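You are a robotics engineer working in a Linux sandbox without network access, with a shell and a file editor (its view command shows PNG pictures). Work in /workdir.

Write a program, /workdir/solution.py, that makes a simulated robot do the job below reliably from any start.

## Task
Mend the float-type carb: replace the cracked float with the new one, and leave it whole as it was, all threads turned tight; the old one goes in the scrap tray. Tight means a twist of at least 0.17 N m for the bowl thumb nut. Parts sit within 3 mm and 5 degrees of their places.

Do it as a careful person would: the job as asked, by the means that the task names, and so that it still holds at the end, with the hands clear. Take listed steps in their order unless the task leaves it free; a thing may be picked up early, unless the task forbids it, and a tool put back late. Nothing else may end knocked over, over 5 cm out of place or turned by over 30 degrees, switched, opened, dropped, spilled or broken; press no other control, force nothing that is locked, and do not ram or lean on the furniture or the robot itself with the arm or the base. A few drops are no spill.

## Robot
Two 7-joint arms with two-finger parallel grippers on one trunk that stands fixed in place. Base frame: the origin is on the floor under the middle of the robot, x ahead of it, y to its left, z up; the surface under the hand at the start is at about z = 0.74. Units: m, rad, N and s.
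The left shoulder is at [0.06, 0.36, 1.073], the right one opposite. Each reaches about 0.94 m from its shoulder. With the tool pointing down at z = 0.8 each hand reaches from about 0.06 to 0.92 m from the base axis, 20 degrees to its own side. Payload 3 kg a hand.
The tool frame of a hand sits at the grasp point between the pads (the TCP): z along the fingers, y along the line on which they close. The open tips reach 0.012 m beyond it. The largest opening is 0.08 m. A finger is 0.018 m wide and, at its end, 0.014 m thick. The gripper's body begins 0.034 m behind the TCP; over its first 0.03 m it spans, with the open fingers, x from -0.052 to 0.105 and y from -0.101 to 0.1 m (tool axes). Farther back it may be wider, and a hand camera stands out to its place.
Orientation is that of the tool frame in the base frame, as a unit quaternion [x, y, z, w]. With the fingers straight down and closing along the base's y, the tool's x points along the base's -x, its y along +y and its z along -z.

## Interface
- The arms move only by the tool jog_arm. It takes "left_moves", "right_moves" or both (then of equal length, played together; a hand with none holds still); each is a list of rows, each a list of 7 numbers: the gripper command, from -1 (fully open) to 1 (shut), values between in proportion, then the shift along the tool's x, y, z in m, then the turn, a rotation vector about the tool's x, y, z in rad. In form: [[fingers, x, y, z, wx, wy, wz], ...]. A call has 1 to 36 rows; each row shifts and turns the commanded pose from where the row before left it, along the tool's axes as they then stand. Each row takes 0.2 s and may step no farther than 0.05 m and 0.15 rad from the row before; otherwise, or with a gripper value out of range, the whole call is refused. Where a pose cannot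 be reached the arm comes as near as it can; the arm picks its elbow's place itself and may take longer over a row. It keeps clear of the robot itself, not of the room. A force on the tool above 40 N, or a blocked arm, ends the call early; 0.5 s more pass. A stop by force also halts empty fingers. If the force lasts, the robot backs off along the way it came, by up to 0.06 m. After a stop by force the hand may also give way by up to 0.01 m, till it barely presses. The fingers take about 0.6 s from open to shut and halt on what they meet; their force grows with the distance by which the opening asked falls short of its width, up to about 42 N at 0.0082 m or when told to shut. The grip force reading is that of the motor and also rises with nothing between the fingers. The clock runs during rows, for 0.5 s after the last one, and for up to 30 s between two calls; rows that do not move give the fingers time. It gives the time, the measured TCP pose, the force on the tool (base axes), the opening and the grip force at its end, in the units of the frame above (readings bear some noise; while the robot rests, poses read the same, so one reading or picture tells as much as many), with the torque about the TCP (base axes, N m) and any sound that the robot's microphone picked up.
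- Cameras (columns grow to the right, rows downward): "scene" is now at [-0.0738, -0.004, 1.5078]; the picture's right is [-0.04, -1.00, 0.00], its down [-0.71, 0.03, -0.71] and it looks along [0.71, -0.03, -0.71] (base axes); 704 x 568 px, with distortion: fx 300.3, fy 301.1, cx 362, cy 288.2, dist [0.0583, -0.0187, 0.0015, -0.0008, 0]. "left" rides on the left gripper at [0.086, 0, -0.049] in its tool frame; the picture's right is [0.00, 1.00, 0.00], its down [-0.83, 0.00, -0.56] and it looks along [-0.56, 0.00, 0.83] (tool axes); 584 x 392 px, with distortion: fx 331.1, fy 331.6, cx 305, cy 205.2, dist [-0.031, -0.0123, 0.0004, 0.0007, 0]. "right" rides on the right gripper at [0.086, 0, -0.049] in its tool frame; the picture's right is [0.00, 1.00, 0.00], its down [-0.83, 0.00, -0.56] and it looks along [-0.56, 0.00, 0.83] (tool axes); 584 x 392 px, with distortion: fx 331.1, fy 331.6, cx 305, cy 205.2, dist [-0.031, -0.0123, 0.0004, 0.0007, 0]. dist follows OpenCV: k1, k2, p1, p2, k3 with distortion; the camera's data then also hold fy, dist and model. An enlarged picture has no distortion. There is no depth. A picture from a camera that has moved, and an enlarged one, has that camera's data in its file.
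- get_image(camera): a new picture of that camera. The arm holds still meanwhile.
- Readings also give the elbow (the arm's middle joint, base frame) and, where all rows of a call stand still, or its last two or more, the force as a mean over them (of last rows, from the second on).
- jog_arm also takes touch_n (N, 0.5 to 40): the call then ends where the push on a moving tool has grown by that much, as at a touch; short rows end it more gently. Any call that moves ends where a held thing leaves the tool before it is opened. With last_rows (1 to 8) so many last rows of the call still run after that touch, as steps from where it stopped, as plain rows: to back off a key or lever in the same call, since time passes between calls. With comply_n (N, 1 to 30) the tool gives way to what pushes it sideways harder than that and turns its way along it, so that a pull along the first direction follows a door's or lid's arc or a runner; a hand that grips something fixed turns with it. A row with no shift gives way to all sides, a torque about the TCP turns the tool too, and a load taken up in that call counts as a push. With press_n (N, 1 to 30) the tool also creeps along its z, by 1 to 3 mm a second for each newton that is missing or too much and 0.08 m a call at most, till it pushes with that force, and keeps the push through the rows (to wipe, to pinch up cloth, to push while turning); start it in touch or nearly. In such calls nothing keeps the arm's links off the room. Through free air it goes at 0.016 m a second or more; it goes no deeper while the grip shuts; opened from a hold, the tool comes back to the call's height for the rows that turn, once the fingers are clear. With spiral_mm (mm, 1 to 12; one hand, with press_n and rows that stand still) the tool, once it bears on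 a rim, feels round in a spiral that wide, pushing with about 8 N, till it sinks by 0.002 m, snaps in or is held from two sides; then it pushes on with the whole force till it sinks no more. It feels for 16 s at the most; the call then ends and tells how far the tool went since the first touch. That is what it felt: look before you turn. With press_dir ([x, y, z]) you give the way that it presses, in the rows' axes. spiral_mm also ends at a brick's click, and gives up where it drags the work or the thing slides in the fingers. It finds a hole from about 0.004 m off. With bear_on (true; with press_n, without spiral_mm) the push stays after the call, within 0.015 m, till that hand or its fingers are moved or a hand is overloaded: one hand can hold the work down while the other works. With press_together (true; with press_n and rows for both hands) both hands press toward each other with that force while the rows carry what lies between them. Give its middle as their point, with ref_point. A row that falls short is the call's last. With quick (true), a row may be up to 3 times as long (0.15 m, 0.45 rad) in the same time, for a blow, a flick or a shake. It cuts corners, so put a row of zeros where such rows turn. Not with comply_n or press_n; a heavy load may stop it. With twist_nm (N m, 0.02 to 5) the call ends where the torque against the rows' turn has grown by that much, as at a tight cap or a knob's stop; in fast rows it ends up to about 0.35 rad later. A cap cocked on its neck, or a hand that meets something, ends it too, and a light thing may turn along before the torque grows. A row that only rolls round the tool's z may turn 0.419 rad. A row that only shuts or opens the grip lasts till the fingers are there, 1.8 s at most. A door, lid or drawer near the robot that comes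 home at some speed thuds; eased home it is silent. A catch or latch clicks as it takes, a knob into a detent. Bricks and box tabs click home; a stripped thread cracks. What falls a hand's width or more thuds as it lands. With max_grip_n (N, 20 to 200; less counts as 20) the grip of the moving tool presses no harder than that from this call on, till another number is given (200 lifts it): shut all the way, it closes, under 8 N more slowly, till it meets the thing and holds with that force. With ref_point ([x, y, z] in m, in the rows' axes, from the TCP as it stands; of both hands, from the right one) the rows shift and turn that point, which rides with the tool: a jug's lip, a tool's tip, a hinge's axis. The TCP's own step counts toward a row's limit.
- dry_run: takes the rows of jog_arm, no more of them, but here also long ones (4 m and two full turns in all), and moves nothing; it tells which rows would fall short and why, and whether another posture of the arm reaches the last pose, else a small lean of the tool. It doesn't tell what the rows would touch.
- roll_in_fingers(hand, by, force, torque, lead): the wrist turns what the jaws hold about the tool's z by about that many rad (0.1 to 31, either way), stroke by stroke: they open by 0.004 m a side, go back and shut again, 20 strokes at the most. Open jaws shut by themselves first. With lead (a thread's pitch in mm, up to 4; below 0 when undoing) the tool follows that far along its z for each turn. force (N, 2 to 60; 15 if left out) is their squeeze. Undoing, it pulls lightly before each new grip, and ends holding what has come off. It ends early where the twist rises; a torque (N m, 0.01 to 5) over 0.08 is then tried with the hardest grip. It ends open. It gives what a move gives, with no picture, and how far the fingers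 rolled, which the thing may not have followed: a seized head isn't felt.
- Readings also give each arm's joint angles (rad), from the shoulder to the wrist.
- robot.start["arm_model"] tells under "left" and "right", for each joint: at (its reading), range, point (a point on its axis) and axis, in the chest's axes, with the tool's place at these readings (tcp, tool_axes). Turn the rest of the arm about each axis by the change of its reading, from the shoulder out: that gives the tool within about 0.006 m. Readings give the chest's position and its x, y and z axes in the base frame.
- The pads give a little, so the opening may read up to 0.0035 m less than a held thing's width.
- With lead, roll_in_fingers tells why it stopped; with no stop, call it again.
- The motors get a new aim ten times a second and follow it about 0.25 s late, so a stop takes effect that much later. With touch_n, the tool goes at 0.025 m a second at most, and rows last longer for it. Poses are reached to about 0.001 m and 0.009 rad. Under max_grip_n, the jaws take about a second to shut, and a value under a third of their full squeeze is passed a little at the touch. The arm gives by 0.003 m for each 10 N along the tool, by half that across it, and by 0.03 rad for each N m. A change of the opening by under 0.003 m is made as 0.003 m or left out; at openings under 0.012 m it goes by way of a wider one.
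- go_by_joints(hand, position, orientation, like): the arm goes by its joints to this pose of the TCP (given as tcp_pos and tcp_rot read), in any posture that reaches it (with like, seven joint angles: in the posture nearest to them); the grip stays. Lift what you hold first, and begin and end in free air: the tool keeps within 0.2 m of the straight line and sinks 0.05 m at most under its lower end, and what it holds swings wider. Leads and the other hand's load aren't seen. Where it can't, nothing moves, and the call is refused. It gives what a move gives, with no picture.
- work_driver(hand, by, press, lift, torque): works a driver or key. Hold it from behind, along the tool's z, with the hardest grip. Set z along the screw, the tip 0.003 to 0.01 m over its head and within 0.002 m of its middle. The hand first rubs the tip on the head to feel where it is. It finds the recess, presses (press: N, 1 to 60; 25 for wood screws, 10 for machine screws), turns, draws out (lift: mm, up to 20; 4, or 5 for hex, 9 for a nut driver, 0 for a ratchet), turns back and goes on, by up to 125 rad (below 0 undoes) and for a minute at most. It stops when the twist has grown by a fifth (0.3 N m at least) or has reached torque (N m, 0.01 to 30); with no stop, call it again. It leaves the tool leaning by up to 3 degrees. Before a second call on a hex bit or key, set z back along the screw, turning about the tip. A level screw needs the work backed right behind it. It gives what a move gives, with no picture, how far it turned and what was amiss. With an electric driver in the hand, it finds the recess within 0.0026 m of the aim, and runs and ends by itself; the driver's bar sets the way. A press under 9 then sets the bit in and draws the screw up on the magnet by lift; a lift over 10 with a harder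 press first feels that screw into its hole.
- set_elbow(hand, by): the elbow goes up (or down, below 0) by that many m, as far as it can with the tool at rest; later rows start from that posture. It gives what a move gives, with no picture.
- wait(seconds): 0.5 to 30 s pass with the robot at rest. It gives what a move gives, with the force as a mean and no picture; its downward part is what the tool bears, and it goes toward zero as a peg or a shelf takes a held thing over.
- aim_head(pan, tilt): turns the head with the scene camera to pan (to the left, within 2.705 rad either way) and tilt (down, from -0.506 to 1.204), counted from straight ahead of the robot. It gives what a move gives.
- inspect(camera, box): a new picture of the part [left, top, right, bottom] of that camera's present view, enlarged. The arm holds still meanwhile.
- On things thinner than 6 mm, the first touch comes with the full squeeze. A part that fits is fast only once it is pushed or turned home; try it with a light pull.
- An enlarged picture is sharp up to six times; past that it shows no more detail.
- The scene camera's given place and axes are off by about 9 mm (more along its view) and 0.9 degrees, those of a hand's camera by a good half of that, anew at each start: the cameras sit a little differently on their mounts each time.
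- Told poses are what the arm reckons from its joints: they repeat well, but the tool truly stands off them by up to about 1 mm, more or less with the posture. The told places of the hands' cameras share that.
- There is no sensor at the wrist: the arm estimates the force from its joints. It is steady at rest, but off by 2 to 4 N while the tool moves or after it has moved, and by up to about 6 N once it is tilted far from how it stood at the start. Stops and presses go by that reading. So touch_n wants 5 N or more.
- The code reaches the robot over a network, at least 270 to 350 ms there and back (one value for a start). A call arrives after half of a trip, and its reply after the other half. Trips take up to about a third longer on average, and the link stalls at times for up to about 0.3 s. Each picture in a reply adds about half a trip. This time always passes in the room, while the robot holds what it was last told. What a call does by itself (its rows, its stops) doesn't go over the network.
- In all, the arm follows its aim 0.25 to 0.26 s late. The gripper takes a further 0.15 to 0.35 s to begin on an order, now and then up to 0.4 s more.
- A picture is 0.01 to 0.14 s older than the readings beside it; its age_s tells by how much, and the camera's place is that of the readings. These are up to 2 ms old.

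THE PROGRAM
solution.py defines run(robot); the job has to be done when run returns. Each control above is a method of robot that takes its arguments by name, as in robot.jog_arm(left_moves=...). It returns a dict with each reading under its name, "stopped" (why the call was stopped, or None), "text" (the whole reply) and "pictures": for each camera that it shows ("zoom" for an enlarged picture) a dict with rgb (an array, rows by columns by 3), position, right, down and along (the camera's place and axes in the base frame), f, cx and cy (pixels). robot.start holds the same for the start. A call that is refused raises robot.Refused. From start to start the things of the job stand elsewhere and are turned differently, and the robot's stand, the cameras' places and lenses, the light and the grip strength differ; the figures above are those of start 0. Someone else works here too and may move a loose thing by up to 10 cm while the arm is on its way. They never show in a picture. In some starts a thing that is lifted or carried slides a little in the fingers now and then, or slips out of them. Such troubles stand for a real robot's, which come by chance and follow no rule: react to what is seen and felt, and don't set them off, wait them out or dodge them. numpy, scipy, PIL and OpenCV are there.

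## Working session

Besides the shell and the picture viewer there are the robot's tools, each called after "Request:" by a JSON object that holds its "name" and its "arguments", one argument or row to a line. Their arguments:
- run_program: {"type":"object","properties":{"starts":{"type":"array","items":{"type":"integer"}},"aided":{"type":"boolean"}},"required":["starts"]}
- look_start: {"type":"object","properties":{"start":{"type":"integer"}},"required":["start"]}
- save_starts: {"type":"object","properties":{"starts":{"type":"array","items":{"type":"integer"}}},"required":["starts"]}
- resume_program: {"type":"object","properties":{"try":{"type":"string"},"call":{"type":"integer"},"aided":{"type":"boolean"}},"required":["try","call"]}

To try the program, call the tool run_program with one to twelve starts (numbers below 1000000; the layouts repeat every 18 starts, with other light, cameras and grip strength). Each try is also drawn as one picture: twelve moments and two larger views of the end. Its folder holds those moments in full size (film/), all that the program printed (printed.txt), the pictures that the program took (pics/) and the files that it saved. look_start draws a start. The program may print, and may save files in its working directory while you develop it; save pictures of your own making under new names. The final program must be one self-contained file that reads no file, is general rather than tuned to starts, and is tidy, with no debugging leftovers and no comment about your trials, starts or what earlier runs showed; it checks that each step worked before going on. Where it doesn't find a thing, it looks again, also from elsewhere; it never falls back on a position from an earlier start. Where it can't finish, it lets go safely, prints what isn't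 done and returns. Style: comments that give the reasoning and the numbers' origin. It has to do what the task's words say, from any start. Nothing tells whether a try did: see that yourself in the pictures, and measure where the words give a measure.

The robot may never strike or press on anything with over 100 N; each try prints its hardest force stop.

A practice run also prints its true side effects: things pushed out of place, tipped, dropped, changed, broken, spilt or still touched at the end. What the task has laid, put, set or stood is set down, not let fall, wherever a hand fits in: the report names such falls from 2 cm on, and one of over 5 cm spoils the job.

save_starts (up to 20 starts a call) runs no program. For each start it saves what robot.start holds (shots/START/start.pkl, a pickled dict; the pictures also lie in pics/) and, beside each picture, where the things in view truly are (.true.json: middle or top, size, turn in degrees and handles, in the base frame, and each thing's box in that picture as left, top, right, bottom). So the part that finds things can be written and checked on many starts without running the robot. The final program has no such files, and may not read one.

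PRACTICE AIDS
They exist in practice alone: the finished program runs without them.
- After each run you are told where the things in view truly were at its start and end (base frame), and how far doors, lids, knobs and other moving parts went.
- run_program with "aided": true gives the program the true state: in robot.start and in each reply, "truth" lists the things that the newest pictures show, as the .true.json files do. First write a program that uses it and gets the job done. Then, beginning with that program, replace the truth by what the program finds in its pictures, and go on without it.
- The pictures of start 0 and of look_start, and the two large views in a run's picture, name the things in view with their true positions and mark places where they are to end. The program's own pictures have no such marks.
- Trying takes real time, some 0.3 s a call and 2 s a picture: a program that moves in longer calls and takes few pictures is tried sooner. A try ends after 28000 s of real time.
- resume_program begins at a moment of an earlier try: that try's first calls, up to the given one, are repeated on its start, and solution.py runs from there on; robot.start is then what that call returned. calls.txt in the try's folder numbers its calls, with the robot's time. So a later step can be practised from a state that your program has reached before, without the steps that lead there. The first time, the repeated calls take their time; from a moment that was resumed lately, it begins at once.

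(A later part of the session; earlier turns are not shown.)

View /workdir/pics/s.png

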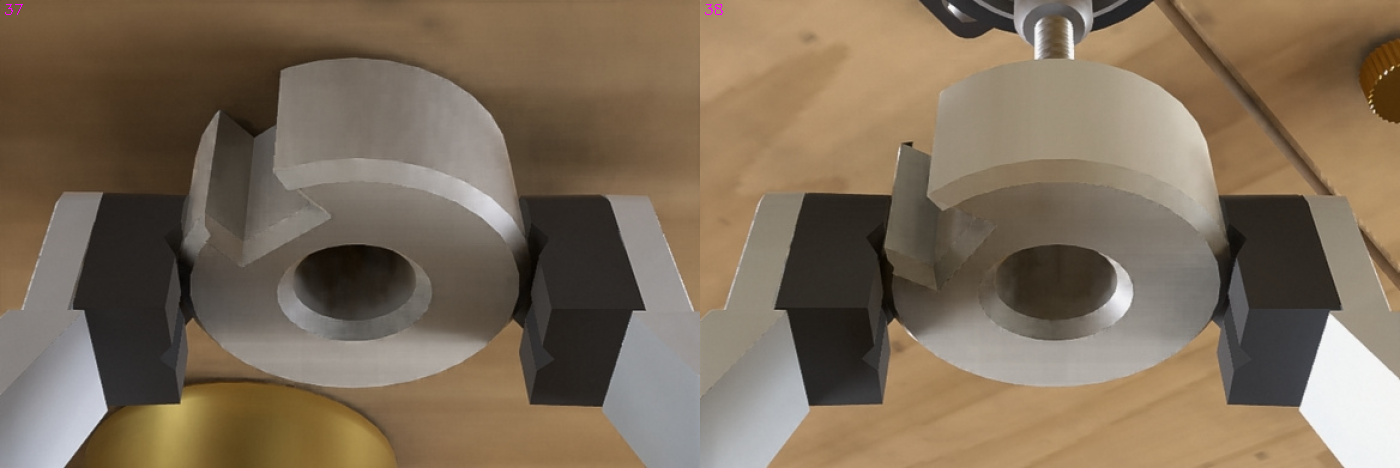

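```bash
cd /workdir; ls; wc -l dev/main.py; sed -n 1,420p dev/main.py
```

```text
build.sh
dev
hl.sh
lg.sh
mont.py
pics
pr.sh
runs
shots
solution.py
start0
1121 dev/main.py
"""Replaces the cracked float of a float-type carb."""
from dataclasses import dataclass
from typing import Callable, Optional

import cv2
import numpy as np
from scipy.optimize import least_squares
from scipy.spatial.transform import Rotation as Rot

MM = 0.001
UP = np.array([0.0, 0.0, 1.0])
DOWN = Rot.from_quat([0, 1, 0, 0])

TIP = 0.0123
TRAVEL = 0.16
STUD_TIP = 0.108
PITCH = 0.001
KEY_TOP = 0.078
PLATE = (-0.042, 0.046, 0.060, 0.006)
TRAY_SIDE, TRAY_RIM, TRAY_FLOOR = 0.098, 0.028, 0.004


class Stuck(Exception):
    """A step that cannot be finished."""


class Dropped(Exception):
    """The held part has left the fingers."""


def ramp(value, zero, one):
    return np.clip((value - zero) / (one - zero), 0, 1)


def wrap(angle):
    return (angle + np.pi) % (2 * np.pi) - np.pi


def about_z(angle):
    return Rot.from_rotvec(np.multiply.outer(angle, UP))


def orientation(yaw, tilt=0.0):
    return about_z(yaw) * DOWN * Rot.from_rotvec([0, tilt, 0])


def at(xy, z):
    xy = np.asarray(xy, float)[..., :2]
    return np.concatenate([xy, np.full(xy.shape[:-1] + (1,), z)], -1)


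def apart(a, b):
    return np.linalg.norm(np.asarray(a)[..., :2] - np.asarray(b)[..., :2], axis=-1)


def grid(centre, half, step):
    a = np.arange(-half, half + step / 2, step)
    return np.stack(np.meshgrid(centre[0] + a, centre[1] + a, indexing='ij'), -1)


def circle(radius, count=36):
    a = np.linspace(0, 2 * np.pi, count, endpoint=False)
    return radius * np.c_[np.cos(a), np.sin(a), 0 * a]


def polyline(corners, step):
    """Points along a chain of straight edges, and the edges' directions there."""
    points, tangents = [], []
    for a, b in zip(np.array(corners[:-1], float), np.array(corners[1:], float)):
        length = np.linalg.norm(b - a)
        points.append(np.linspace(a, b, int(length / step) + 2))
        tangents.append(np.tile((b - a) / length, (len(points[-1]), 1)))
    return np.concatenate(points), np.concatenate(tangents)


def rectangle(x0, x1, half_y, z):
    return [(x0, -half_y, z), (x1, -half_y, z), (x1, half_y, z), (x0, half_y, z), (x0, -half_y, z)]


# ---------------------------------------------------------------- the parts

def is_white(light, red, yellow):
    return ramp(red + yellow, -0.08, -0.22) * ramp(red, 0.1, 0.0)


def is_red(light, red, yellow):
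    return ramp(red, 0.25, 0.45) * ramp(yellow - red, 0.0, -0.3)


def is_brass(light, red, yellow):
    return ramp(yellow, 0.15, 0.35) * ramp(red, 0.6, 0.45)


def is_shiny_brass(light, red, yellow):
    return np.maximum(is_brass(light, red, yellow), ramp(light, 0.2, 0.4) * ramp(yellow - red, -0.05, 0.05))


def is_brown(light, red, yellow):
    return ramp(red, 0.0, 0.1) * ramp(red, 0.7, 0.5) * ramp(yellow, 0.8, 0.6)


SMOOTH, SHARP, FAINT = 0, 1, 2


@dataclass(eq=False)
class Part:
    name: str
    profile: np.ndarray
    rings: tuple
    colour: Callable
    width: float
    grip: float
    seat: float
    guided: float
    pos: Optional[np.ndarray] = None
    notch: float = 0.0

    def __post_init__(self):
        self.profile = np.array(self.profile) * [MM, MM, 1]
        self.rings = np.array(self.rings) * MM
        self.radius, self.height = self.profile[:, :2].max(0)

    def outline(self, eye):
        """Points and directions of the edges that an eye sees; all in the part's own frame."""
        run = np.diff(self.profile[:, :2], axis=0)
        normals = np.r_[[[0, -1]], run[:, ::-1] * [1, -1], [[-1, 0]]]
        points, tangents = [], []
        for i, (r, z, kind) in enumerate(self.profile):
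            out = circle(1, max(40, int(2 * np.pi * r / (1.2 * MM))))
            ring = r * out + z * UP
            a, b = (((eye - ring) * (n[0] * out + n[1] * UP)).sum(1) > 0 for n in normals[i:i + 2])
            seen = ((a | b) if kind == SHARP else (a ^ b)) & (kind != FAINT)
            points.append(ring[seen])
            tangents.append(np.cross(UP, out[seen]))
        (r, low, _), high = self.profile[0], self.profile[1, 1]
        for side in (-1, 1):
            angle = np.arctan2(eye[1], eye[0]) + side * np.arccos(min(r / np.hypot(*eye[:2]), 1))
            flank = polyline([(r, 0, low), (r, 0, high)], 1.2 * MM)
            points.append(about_z(angle).apply(flank[0]))
            tangents.append(flank[1])
        return np.concatenate(points), np.concatenate(tangents)


def make_parts():
    nut = Part('thumb nut', [(12.1, 5, SHARP), (12.1, 14, SHARP), (3.3, 14, SHARP)],
               ((12.1, 14), (3.3, 14)), is_shiny_brass, 0.0232, 0.0135, 0.100, STUD_TIP)
    washer = Part('fibre washer', [(9.8, 0, SHARP), (9.8, 4, SHARP), (3.3, 4, SHARP)],
                  ((9.8, 4), (3.3, 4)), is_red, 0.0187, TIP, 0.0965, STUD_TIP)
    bowl = Part('float bowl', [(26.7, 0, SHARP), (26.7, 32.1, SMOOTH), (26.2, 33.8, SMOOTH), (25, 35, SMOOTH),
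                               (23.3, 35.5, SMOOTH), (6, 35.5, FAINT), (6, 38, FAINT), (3.7, 38, SHARP)],
                ((26.4, 33), (3.7, 38)), is_shiny_brass, 0.0529, 0.030, 0.058, STUD_TIP - 0.035)
    old, new = (Part(name, [(20, 1.7, SMOOTH), (20, 17.3, SMOOTH), (18.3, 19, SMOOTH), (8.7, 19, FAINT),
                            (7, 17.3, SHARP)],
                     ((19.5, 18), (7, 17.3)), colour, 0.0387, 0.020, 0.062, 0.095)
                for name, colour in (('cracked float', is_brown), ('new float', is_white)))
    return nut, washer, bowl, old, new


# ---------------------------------------------------------------- seeing

class View:
    """A picture with the geometry of its camera."""

    def __init__(self, picture, tool=Rot.identity(), mount=np.zeros(6), wood=None):
        self.picture, self.tool, self.wood = picture, tool, wood
        self.image = picture['rgb'].astype(np.float32)
        self.focal = np.array([picture['f'], picture.get('fy', picture['f'])])
        self.remount(mount)

    def remount(self, mount):
        """Corrects the told camera pose by a shift and a turn, both in the tool's axes."""
        told = np.array([self.picture[key] for key in ('right', 'down', 'along')]).T
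        self.eye = self.picture['position'] + self.tool.apply(mount[:3])
        self.axes = Rot.from_rotvec(self.tool.apply(mount[3:])).as_matrix() @ told

    def local(self, points):
        return (points - self.eye) @ self.axes

    def scale(self, point):
        """Pixels per metre at a point."""
        return self.focal[0] / max(self.local(point)[2], 0.03)

    def project(self, points):
        local = self.local(points)
        x, y = (np.clip(local[..., i] / np.maximum(local[..., 2], MM), -1.6, 1.6) for i in (0, 1))
        k1, k2, p1, p2, k3 = self.picture.get('dist', [0] * 5)
        rr = x * x + y * y
        k = 1 + rr * (k1 + rr * (k2 + rr * k3))
        bent = np.stack([x * k + 2 * p1 * x * y + p2 * (rr + 2 * x * x),
                         y * k + 2 * p2 * x * y + p1 * (rr + 2 * y * y)], -1)
        return bent * self.focal + [self.picture['cx'], self.picture['cy']]

    def inside(self, pixels, margin=2):
        return ((pixels > margin) & (pixels < np.array(self.image.shape[1::-1]) - 1 - margin)).all(-1)

    def sample(self, pixels, image=None):
        return cv2.remap(self.image if image is None else image, pixels.astype(np.float32), None,
                         cv2.INTER_LINEAR, borderMode=cv2.BORDER_REPLICATE)

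    def normals(self, points, tangents):
        """The pixels of edge points, and the edges' normals in the picture."""
        pixels = self.project(points)
        along = self.project(points + 0.1 * MM * tangents) - pixels
        return pixels, along[:, ::-1] * [-1, 1] / (np.linalg.norm(along, axis=1, keepdims=True) + 1e-9)

    def learn_wood(self, around):
        pixels = self.project(at(grid(around, 0.25, 0.005), around[2]))
        self.wood = np.median(np.log(self.sample(pixels) + 8)[self.inside(pixels)], axis=0)

    def colours(self, points):
        """Lightness, redness and yellowness at a 2-D array of points, against those of the bench."""
        r, g, b = np.moveaxis(np.log(self.sample(self.project(points)) + 8) - self.wood, -1, 0)
        return (r + g + b) / 3, r - g, g - b


def ring_mean(field, inner, outer, step):
    """The mean of a map over a ring round each of its cells."""
    reach = np.linalg.norm(grid((0, 0), int(outer / step) * step, step), axis=-1)
    kernel = (reach >= inner) & (reach <= outer)
    return cv2.filter2D(field.astype(np.float32), -1, kernel / kernel.sum(), borderType=cv2.BORDER_CONSTANT)


def ring_match(view, cells, z, radius, step):
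    """For each cell of a level grid: how well the picture's edges run along a circle round it (up to 1)."""
    pixels = view.project(at(cells, z))
    seen = view.inside(pixels)
    if not seen.any():
        return np.zeros(seen.shape)
    gx, gy = np.gradient(cv2.GaussianBlur(view.sample(pixels), (0, 0), 1.0), axis=(0, 1))
    power = (gx * gx + gy * gy).sum(-1)
    edge = ((gx + 1j * gy) ** 2).sum(-1) / (power + 4 * np.median(power[seen]) + 1) * seen
    offset = grid((0, 0), int(radius / step) + 2, 1) @ [1, 1j]
    kernel = np.maximum(0, 1 - abs(abs(offset) - radius / step))
    kernel = kernel / kernel.sum() * np.exp(2j * np.angle(offset))
    return sum(cv2.filter2D(f(edge).astype(np.float32), -1, f(kernel), borderType=cv2.BORDER_CONSTANT)
               for f in (np.real, np.imag))


def peaks(score, cells, count, spacing):
    score = score.copy()
    for _ in range(count):
        best = np.unravel_index(score.argmax(), score.shape)
        yield score[best], cells[best]
        score[apart(cells, cells[best]) < spacing] = -1


@dataclass
class Sighting:
    pos: np.ndarray
    lean: np.ndarray
    edges: float
    colour: float


def fit(view, part, pos, spread):
    """Draws the part's outline onto the picture's edges."""
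    top = part.height * UP
    points, tangents = part.outline(view.eye - pos)
    unit = max(1.0, 0.45 * MM * view.scale(pos + top))
    image = cv2.GaussianBlur(view.image, (0, 0), 0.7 * unit)
    prior = np.array(spread, float) ** -2

    def placed(pose, local):
        return pos + pose[:3] + top + Rot.from_rotvec([*pose[3:], 0]).apply(local - top)

    pose, row = np.zeros(5), np.arange(len(points))
    for window in (3.0, 2.0, 1.5, 1.5):
        pixels, normals = view.normals(placed(pose, points), tangents)
        slope = np.stack([((view.project(placed(pose + 1e-5 * e, points)) - pixels) * normals).sum(1) / (1e-5 * unit)
                          for e in np.eye(5)], 1)
        steps = np.arange(-window - 1, window + 1.1, 0.5)
        strips = view.sample(pixels[:, None] + unit * steps[:, None] * normals[:, None], image)
        edge = np.linalg.norm(np.gradient(strips, 0.5, axis=1), axis=2)
        middle = edge[:, 1:-1]
        merit = (middle >= edge[:, :-2]) * (middle > edge[:, 2:]) * np.sqrt(middle) \
            * np.exp(-0.5 * (steps[1:-1] / window) ** 2)
        best = merit.argmax(1) + 1
        before, peak, after = (edge[row, best + i] for i in (-1, 0, 1))
        offset = steps[best] + 0.25 * (before - after) / np.minimum(before - 2 * peak + after, -1e-6)
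        seen = view.inside(pixels)
        trust = seen * (merit.max(1) > 0) * peak ** 2 / (peak ** 2 + 9)
        change = np.zeros(5)
        for tolerance in np.geomspace(window, 0.7, 6):
            weight = trust / (1 + ((offset - slope @ change) / tolerance) ** 2) ** 2 / 9
            change = np.linalg.solve(slope.T @ (weight[:, None] * slope) + np.diag(prior),
                                     slope.T @ (weight * offset) - prior * pose)
        pose = pose + change
    close = np.exp(-(offset - slope @ change) ** 4)
    found, along = pixels + unit * offset[:, None] * normals, unit * normals[:, ::-1] * [-1, 1]
    ahead, behind = view.sample(np.stack([found + 0.5 * along, found - 0.5 * along]), image)
    askew = ((ahead - behind) ** 2).sum(1)
    parallel = np.maximum(peak ** 2 - askew, 0) / (peak ** 2 + askew + 1e-6)
    face = placed(pose, circle(0.7 * part.radius) + top)
    shown = view.inside(view.project(face))
    colour = (part.colour(*view.colours(face[None]))[0] * shown).sum() / max(shown.sum(), 1)
    edges = (trust * close * parallel).sum() / max(seen.sum(), len(seen) / 2)
    return Sighting(placed(pose, np.zeros(3)), pose[3:], edges, colour)


FIXED = 1e-5
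STANDING = (3 * MM, 3 * MM, FIXED, FIXED, FIXED)
UPRIGHT = (3 * MM, 3 * MM, 3 * MM, FIXED, FIXED)
ON_STUD = (0.4 * MM, 0.4 * MM, MM, 0.03, 0.03)


def best_of(sightings, least=0.55):
    return max((s for s in sightings if s.edges > least and s.colour > 0.4), key=lambda s: s.edges, default=None)


def guesses(view, part, around, radius, heights=(0.0,), allowed=None):
    """The likeliest places for the foot of an upright part within a radius of a place."""
    step = 0.5 * MM if radius < 0.05 else MM
    cells = grid(around, radius + part.radius, step)
    mask = apart(cells, around) <= radius
    if allowed is not None:
        mask &= allowed(cells)
    found = []
    for z in around[2] + np.array(heights):
        score = np.mean([ring_match(view, cells, z + height, r, step) for r, height in part.rings], 0) * mask
        found += [(value, at(xy, z)) for value, xy in peaks(score, cells, 8, 0.005) if value > 0.25]
    return [pos for _, pos in sorted(found, key=lambda guess: -guess[0])[:8]]


def locate(view, part, around, radius, slack=0.0):
    """The part, standing upright within a radius of a place, and within the slack of its height."""
    heights = np.arange(-slack, slack + MM, 3 * MM)
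    return best_of((fit(view, part, guess, UPRIGHT if slack else STANDING)
                    for guess in guesses(view, part, around, radius, heights)), 0.45)


def notch_direction(view, part, pos):
    """The direction in which a float's notch points."""
    z = part.height
    points, tangents = polyline([(0.018, -0.0048, z), (0.013, -0.0048, z), (0.013, 0.0048, z), (0.018, 0.0048, z)], MM)
    image = cv2.GaussianBlur(view.image, (0, 0), max(0.8, 0.3 * MM * view.scale(pos)))

    def match(angle):
        turn = about_z(angle)
        pixels, normals = view.normals(pos + turn.apply(points), turn.apply(tangents))
        ahead, behind = view.sample(np.stack([pixels + normals, pixels - normals]), image)
        return (np.sqrt(np.linalg.norm(ahead - behind, axis=1)) * view.inside(pixels)).mean()

    return max(np.radians(np.arange(360)), key=match)


def plate_direction(view, carb):
    """The direction of the carb's front: the turn at which the black plate's borders run straight."""
    corners, offsets = rectangle(*PLATE), np.arange(-6, 6.1, 0.5)[:, None, None] * MM

    def match(angle):
        score = 0.0
        for border in zip(corners, corners[1:]):
            points, tangents = (about_z(angle).apply(a) for a in polyline(border, 2 * MM))
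            light = view.colours(carb + points + offsets * np.cross(tangents, UP))[0]
            score += np.clip(light[2:] - light[:-2], 0, 0.6).mean(1).max()
        return score

    return max(np.radians(np.arange(90, 270, 0.5)), key=match)


def find_carbs(view, around, half):
    """Places that look like the carb, best first: a brass bowl over a black plate amid bare wood."""
    step = 0.002
    cells = grid(around, half + 0.1, step)
    light, red, yellow = view.colours(at(cells, around[2]))
    seen = view.inside(view.project(at(cells, around[2])))
    plate = ramp(light, -0.4, -0.7) * ramp(red, 0.25, 0.1) * seen
    wood = ramp(abs(red), 0.15, 0.08) * ramp(abs(yellow), 0.25, 0.15) * ramp(light, -0.7, -0.4) * seen
    bowl = is_brass(*view.colours(at(cells, around[2] + 0.08)))
    score = (ring_mean(plate, 0.03, 0.055, step) * ring_mean(wood, 0.08, 0.1, step)
             * ring_mean(bowl, 0, 0.025, step) * (apart(cells, around) < half))
    return [at(xy, around[2]) for value, xy in peaks(score, cells, 3, 0.08) if value > 0.03]


def find_tray(view, around, half):
    """Middle and turn of the red square tray that is nearest to a place."""
    step = 0.002
    cells = grid(around, half, step)
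    rim = at(cells, around[2] + TRAY_RIM)
    seen = view.inside(view.project(rim))
    red = ((is_red(*view.colours(rim)) > 0.5) & seen).astype(np.uint8)
    red = cv2.morphologyEx(red, cv2.MORPH_OPEN, np.ones((2, 2)))
    found = []
    for contour in cv2.findContours(red, cv2.RETR_EXTERNAL, cv2.CHAIN_APPROX_NONE)[0]:
        corners = cells[contour[:, 0, 1], contour[:, 0, 0]].astype(np.float32)
        middle, sides, degrees = cv2.minAreaRect(corners)
        if 0.085 < min(sides) and max(sides) < 0.14 and cv2.contourArea(corners) > 0.6 * TRAY_SIDE ** 2:
            found.append((at(middle, around[2]), np.radians(degrees)))
    return min(found, key=lambda tray: apart(tray[0], around), default=None)


def bare_room(view, cells, z, step):
    """For each cell: how far bare bench reaches round it."""
    points = at(cells, z)
    light, red, yellow = (cv2.GaussianBlur(c, (0, 0), 1.0) for c in view.colours(points))
    bare = ((np.hypot(*np.gradient(light)) < 0.05) & (abs(red) < 0.15) & (abs(yellow) < 0.25) & (light > -0.8)
            & view.inside(view.project(points)))
    return cv2.distanceTransform(np.pad(bare, 1).astype(np.uint8), cv2.DIST_L2, 5)[1:-1, 1:-1] * step


def stereo(a, b, table):
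    """Points that stand above the bench, from two pictures taken side by side."""
    base = np.linalg.norm(b.eye - a.eye)
    right = (b.eye - a.eye) / base
    down = np.cross(a.axes[:, 2], right)
    down /= np.linalg.norm(down)
    focal = a.focal[0]
    u, v = np.meshgrid(np.arange(-430, 300) / focal, np.arange(-205, 190) / focal)
    rays = u[..., None] * right + v[..., None] * down + np.cross(right, down)
    pixels = a.project(a.eye + rays)
    pair = a.sample(pixels).astype(np.uint8), b.sample(b.project(b.eye + rays)).astype(np.uint8)
    matcher = cv2.StereoSGBM_create(16, 112, 7, P1=1200, P2=4800, disp12MaxDiff=1, uniquenessRatio=10,
                                    speckleWindowSize=120, speckleRange=2, mode=cv2.STEREO_SGBM_MODE_HH)
    shift = matcher.compute(*pair) / 16
    points = a.eye + rays * (focal * base / np.maximum(shift, 1))[..., None]

    def detail(image):
        return cv2.blur(abs(cv2.GaussianBlur(image, (0, 0), 1.2) - cv2.GaussianBlur(image, (0, 0), 5)).mean(2), (7, 7))

    own = a.sample(pixels)
```

```bash
cd /workdir; sed -n 420,780p dev/main.py
```

```text
    own = a.sample(pixels)
    on_bench = a.eye + rays * ((table - a.eye[2]) / rays[..., 2:])
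    matched, as_bench = (detail(own - b.sample(b.project(places))) for places in (points, on_bench))
    as_finger = detail(own - b.sample(pixels))
    valid = (shift > 16) & a.inside(pixels) & b.inside(b.project(points))
    counts, levels = np.histogram(points[valid, 2] - table, np.arange(-0.02, 0.021, 0.002))
    points = points[valid & (matched < 0.6 * detail(own)) & (np.minimum(as_bench, as_finger) > 1.5 * matched + 0.8)]
    points[:, 2] -= levels[counts.argmax()] + 0.001
    points = points[(points[:, 2] > table + 0.012) & (points[:, 2] < table + 0.2)]
    boxes, counts = np.unique(np.round(points / 0.006), axis=0, return_counts=True)
    return boxes[counts >= 6] * 0.006


# ---------------------------------------------------------------- moving

def clearance(points, pos, rot, opening):
    """The least distance from the points to the hand, on its way in along the fingers."""
    x, y, z = rot.inv().apply(points[apart(points, pos) < 0.25] - pos).T
    jaw = opening / 2
    boxes = ((-0.009, 0.009, jaw, jaw + 0.015, TIP), (-0.012, 0.012, jaw, jaw + 0.027, -0.004),
             (-0.028, 0.028, -1, 0.102, -0.034), (-0.052, 0, -1, 0.016, -0.043),
             (0.072, 0.108, -1, 0.014, -0.048), (0, 0.108, -1, 0.014, -0.066), (-0.05, 0.05, -1, 0.05, -0.11))
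    least = 1.0
    for x0, x1, y0, y1, front in boxes:
        gap = np.stack([np.maximum(x0 - x, x - x1), np.maximum(y0 - abs(y), abs(y) - y1), z - front])
        distance = np.linalg.norm(np.maximum(gap, 0), axis=0) + np.minimum(gap.max(0), 0)
        least = distance.min(initial=least)
    return least


class Hand:
    """One arm with its gripper and camera."""

    def __init__(self, robot, name):
        self.robot, self.name = robot, name
        self.side = 1 if name == 'left' else -1
        self.reading = start = robot.start
        self.shoulder = np.add(start['chest position'], start['arm_model'][name]['point'][0])
        self.yaws = sorted((1.0 * self.side, -3.8 * self.side))
        self.aim = (self.yaw, 0.0)
        self.fingers, self.load = -1.0, None
        self.mount, self.calibrated, self.wood = np.zeros(6), False, None
        self.lens = dict(start['pictures'][name])
        self.lens['position'] = self.lens['position'] - self.pos
        self.lens_rot = self.rot

    @property
    def pos(self):
        return np.array(self.reading[self.name + '_tcp_pos'])

    @property
    def rot(self):
        return Rot.from_quat(self.reading[self.name + '_tcp_rot'])

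    @property
    def yaw(self):
        x, y, _ = self.rot.apply([0, 1, 0])
        middle = np.mean(self.yaws)
        return middle + wrap(np.arctan2(-x, y) - middle)

    @property
    def width(self):
        return self.reading[self.name + '_gripper_width']

    def within_turn(self, yaw):
        """The same direction as a yaw that the wrist can take, or None."""
        yaw = np.mean(self.yaws) + wrap(yaw - np.mean(self.yaws))
        return yaw if self.yaws[0] - 0.3 <= yaw <= self.yaws[1] + 0.3 else None

    def reaches(self, pos, rot=DOWN):
        axis = rot.apply(UP)
        wrist = pos - 0.207 * axis - self.shoulder
        along = wrist @ axis
        return np.hypot(along, np.linalg.norm(wrist - along * axis) - 0.088) < 0.712

    def nearest(self, pos):
        pos = np.array(pos)
        while not self.reaches(pos) and apart(pos, self.shoulder) > 0.5:
            pos[:2] += 0.005 * (self.shoulder - pos)[:2] / apart(pos, self.shoulder)
        return pos

    def play(self, rows, **options):
        """Plays rows of shift and turn; False if they were stopped."""
        rows = [[self.fingers, *map(float, row)] for row in rows]
        for first in range(0, len(rows), 36):
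            self.reading = self.robot.jog_arm(**{self.name + '_moves': rows[first:first + 36]}, **options)
            if self.load and not self.holds(self.load):
                self.load = None
                raise Dropped
            if self.reading['stopped']:
                return False
        return True

    def go(self, pos, yaw=None, tilt=0.0, pace=0.04, **options):
        if yaw is not None:
            self.aim = (yaw, tilt)
        swing = self.aim[0] - self.yaw
        upright = about_z(-self.yaw) * self.rot
        lean = (upright.inv() * orientation(0.0, self.aim[1])).as_rotvec()
        way = pos - self.pos
        way[abs(way) < 0.5 * MM] = 0
        lean[abs(lean) < 0.007] = 0
        swing *= abs(swing) > 0.007
        count = int(max(np.linalg.norm(way) / pace, (abs(swing) + np.linalg.norm(lean)) / 0.145)) + 1
        share = np.linspace(0, 1, count + 1)
        rots = about_z(self.yaw + share * swing) * upright * Rot.from_rotvec(np.outer(share, lean))
        back = rots[:-1].inv()
        return self.play(np.c_[back.apply(way / count), (back * rots[1:]).as_rotvec()], **options)

    def feel_to(self, pos):
        """Goes there unless something is in the way."""
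        for _ in range(2):
            if self.go(pos, touch_n=8) or np.linalg.norm(self.pos - pos) < MM:
                return True
        return False

    def touch_down(self, depth, force=6):
        return not self.go(self.pos - depth * UP, pace=1.2 * MM, touch_n=force)

    def settle(self, pos):
        back = self.rot.inv()
        for _ in range(6):
            error = at(pos - self.pos, 0)
            off = abs(error) > 0.3 * MM
            if not off.any():
                break
            self.play(np.c_[back.apply([3 * MM * off, (0.7 * error - 3 * MM) * off]), np.zeros((2, 3))])

    def rise(self, z):
        """Backs out along the fingers."""
        axis = orientation(*self.aim).apply(UP)
        if self.pos[2] < z - 0.003:
            self.go(self.pos + axis * (z - self.pos[2]) / axis[2])

    def set_opening(self, opening):
        self.fingers = float(np.clip(1 - opening / 0.04, -1, 1))

    def jaws(self, opening, **options):
        self.load = None
        self.set_opening(opening)
        self.play(np.zeros((2, 6)), **options)

    def holds(self, part):
        return abs(self.width - part.width) < 0.002

    def roll(self, angle, pitch=0.0, pace=0.4, **options):
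        """Turns clockwise about the fingers' axis, following a thread of that pitch."""
        count = int(np.ceil(abs(angle) / pace - 1e-6)) or 1
        done = self.play([[0, 0, pitch * angle / count / (2 * np.pi), 0, 0, angle / count]] * count, **options)
        self.aim = (self.yaw, 0.0)
        return done

    def look(self, point=None, half=None):
        """The camera's whole picture, or an enlarged square round a point."""
        if point is None:
            picture = self.robot.get_image(camera=self.name)['pictures'][self.name]
        else:
            turn = self.rot * self.lens_rot.inv()
            lens = {**self.lens, **{key: turn.apply(self.lens[key]) for key in ('position', 'right', 'down', 'along')}}
            lens['position'] = lens['position'] + self.pos
            whole = View(lens, self.rot, self.mount)
            size = np.array(whole.image.shape[1::-1])
            reach = np.clip(half * whole.scale(point), 50, 130) * np.array([size[0] / size[1], 1])
            middle = np.clip(whole.project(point), reach, size - reach)
            box = [int(v) for v in (*(middle - reach), *(middle + reach))]
            picture = self.robot.inspect(camera=self.name, box=box)['pictures']['zoom']
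        return View(picture, self.rot, self.mount, self.wood)


# ---------------------------------------------------------------- the job

@dataclass
class Hold:
    """How a part sits in the fingers."""
    offset: np.ndarray
    seen: np.ndarray
    edges: float
    notch: float


CALIBRATION = ((0, 0, 0, 0.1), (0.5, 0, 0, 0.1), (1, 0, 0, 0.13), (1, 0.05, 0.05, 0.035), (1, 0.05, -0.05, 0.035),
               (1, 0, 0, 0.024), (0.5, 0, 0, 0.024), (0, 0, 0, 0.024))


def solve_mount(sights, top):
    """The camera's true mount, and the true place of a point seen from several poses."""
    def misfit(x):
        errors = [x[:3] / 0.008, x[3:6] / 0.01]
        for view, seen in sights:
            view.remount(x[:6])
            due = view.local(at(x[6:], top[2]))
            errors.append([*(due[:2] - seen[:2] * due[2] / seen[2]) / (0.15 * MM), (due[2] - seen[2]) / (0.03 * due[2])])
        return np.concatenate(errors)

    result = least_squares(misfit, np.r_[np.zeros(6), top[:2]], x_scale=MM, loss='soft_l1')
    return result.x[:6], at(result.x[6:], top[2]), abs(result.fun[6:]).max()


class Job:
    def __init__(self, robot):
        self.robot = robot
        self.hands = [Hand(robot, 'right'), Hand(robot, 'left')]
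        self.parts = self.nut, self.washer, self.bowl, self.old, self.new = make_parts()
        self.table = 0.74
        self.hand = self.worker = self.carb = self.facing = self.tray = self.hold = None
        self.surveys, self.tried = [], []

    # ------------------------------------------------ getting about

    def travel(self, pos, yaw=0.0, tilt=0.0):
        hand, level = self.hand, self.table + TRAVEL
        hand.rise(level)
        if pos[2] < level - 0.003 and apart(hand.pos, pos) > 0.003:
            hand.go(at(pos, level), yaw, tilt)
        if not hand.go(pos, yaw, tilt):
            raise Stuck('the arm was blocked on its way')

    def rest(self, hand):
        hand.rise(self.table + TRAVEL + 0.1)
        hand.go(np.array([0.42, 0.46 * hand.side, self.table + 0.34]), 0.0)

    def use(self, hand):
        if hand is not self.hand:
            if self.hand:
                self.rest(self.hand)
            self.hand = hand
        return hand

    def look_from(self, pos, yaw=0.0):
        hand = self.hand
        self.travel(hand.nearest(pos), hand.within_turn(yaw))
        view = hand.look()
        if hand.wood is None:
            view.learn_wood(at(pos, self.table))
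            hand.wood = view.wood
        return view

    def on_carb(self, part):
        return part.pos is not None and apart(part.pos, self.carb) < 0.008

    def in_tray(self, pos):
        return self.tray is not None and abs(about_z(-self.tray[1]).apply(pos - self.tray[0])[:2]).max() < 0.04

    def floor(self, pos):
        x, y, _ = about_z(-self.facing).apply(pos - self.carb)
        on_plate = PLATE[0] < x < PLATE[1] and abs(y) < PLATE[2]
        return self.table + (PLATE[3] if on_plate else TRAY_FLOOR if self.in_tray(pos) else 0)

    def seat(self, part):
        return self.carb + part.seat * UP

    # ------------------------------------------------ learning the place

    def find_carb(self):
        for hand in self.hands:
            self.rest(hand)
        front = np.array([0.62, 0.0, self.table])
        for pan in (0.0, 0.4, -0.4):
            self.robot.aim_head(pan=pan, tilt=0.85)
            view = View(self.robot.inspect(camera='scene', box=[182, 150, 542, 440])['pictures']['zoom'])
            view.learn_wood(front)
            tray = find_tray(view, front, 0.45)
            for guess in find_carbs(view, front, 0.35):
                self.use(min(self.hands, key=lambda hand: max(apart(hand.shoulder, guess), 0.785)
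                             + 0.001 * apart(hand.shoulder, tray[0] if tray else guess)))
                for near in find_carbs(self.look_from(guess + [-0.06, 0, 0.26]), guess, 0.08)[:1]:
                    self.nut.pos = near + self.nut.seat * UP
                    sights = self.calibrate(self.nut)
                    if sights:
                        self.worker, self.tray = self.hand, tray
                        return sights
        raise Stuck('the carb was not found')

    def calibrate(self, part):
        hand, sights = self.hand, []
        top = part.pos + part.height * UP
        hand.set_opening(0.08)
        for half_turns, *offset in CALIBRATION:
            yaw = -hand.side * np.pi * half_turns
            pos = top - orientation(yaw).apply(offset)
            pos[2] = max(pos[2], self.table + 0.135)
            hand.go(hand.nearest(pos), yaw)
            view = hand.look(top, 0.045 if len(sights) < 3 else part.radius + 0.015)
            sighting = locate(view, part, top - part.height * UP, 0.035, slack=0.018)
            if sighting:
                sights.append((view, view.local(sighting.pos + part.height * UP)))
                hand.mount, top, worst = solve_mount(sights, top)
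            elif not sights:
                break
        hand.calibrated = len(sights) >= len(CALIBRATION) - 1 and worst < 5
        if not hand.calibrated:
            hand.mount = np.zeros(6)
            return None
        part.pos = top - part.height * UP
        return sights

    def measure_carb(self):
        sights, hand, nut = self.find_carb(), self.hand, self.nut
        hand.jaws(0)
        hand.go(nut.pos + (nut.height + TIP + 0.007) * UP)
        if not hand.touch_down(0.025):
            raise Stuck('the thumb nut was not felt where it was seen')
        hand.mount, top, _ = solve_mount(sights, at(nut.pos, hand.pos[2] - TIP))
        self.table = top[2] - nut.height - nut.seat
        self.carb = at(top, self.table)
        for part in (nut, self.washer, self.bowl, self.old):
            part.pos = self.seat(part)
        hand.set_opening(0.08)
        view = self.look_from(self.carb + [-0.02, 0, 0.24])
        self.facing = plate_direction(view, self.carb)

    def viewpoints(self, last):
        """Places to look from, the likeliest first."""
        if last is not None:
            yield at(last, self.table + TRAVEL), 0.0
            yield at(last, self.table + 0.26) + [-0.12, 0, 0], 0.0
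        for x, y, yaw in ((-0.1, 0, 0), (-0.06, 0.16, 0), (-0.06, -0.16, 0), (-0.03, 0, np.pi),
                          (-0.28, 0.15, 0), (-0.28, -0.15, 0), (-0.15, 0.36, 0), (-0.15, -0.36, 0)):
            yield self.carb + [x, y, 0.26], yaw

    def find_tray(self):
        for pos, yaw in self.viewpoints(self.tray[0] if self.tray else None):
            for _ in range(2):
                tray = find_tray(self.look_from(pos + [-0.02, 0, 0.02], yaw), at(pos, self.table), 0.3)
                if tray is None:
                    break
                self.tray = tray
                pos, yaw = at(tray[0], self.table + TRAVEL), 0.0
                if apart(self.hand.pos, self.hand.nearest(pos)) < 0.05:
                    return
        raise Stuck('the scrap tray was not found')

    def spot(self, view, part):
        """The part's place, if this picture shows it on the stud or lying about."""
        if part.pos is not None and view.inside(view.project(self.carb + STUD_TIP * UP), 15):
            sighting = best_of(fit(view, part, self.carb + z * UP, ON_STUD)
                               for z in np.arange(part.seat, max(part.guided, part.seat + 0.02) + 0.003, 0.002))
            if sighting:
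                return sighting.pos

        def unhidden(cells):
            share = (0.085 - part.height) / (view.eye[2] - self.table - part.height)
            return (apart(cells + share * (view.eye[:2] - cells), self.carb) > 0.02) & (apart(cells, self.carb) > 0.02)

        def on_floor(guess):
            ray = view.eye - guess - part.height * UP
            return guess + ray * (self.floor(guess + ray * 0.005 / ray[2]) - self.table) / ray[2]

        middle = view.eye + view.axes[:, 2] * (self.table - view.eye[2]) / view.axes[2, 2]
        sighting = best_of(fit(view, part, on_floor(guess), STANDING)
                           for guess in guesses(view, part, at(middle, self.table), 0.27, allowed=unhidden))
        return sighting and sighting.pos

    def find(self, part):
        for pos, yaw in self.viewpoints(part.pos):
            found = self.spot(self.look_from(pos, yaw), part)
            if found is None:
                continue
            if apart(found, self.carb) > 0.008 and (part.pos is None or apart(found, part.pos) > 0.006):
                aside = np.copysign(0.05, (found - self.hand.pos)[1])
                self.look_from(self.hand.pos + [0, aside, 0], yaw)
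```

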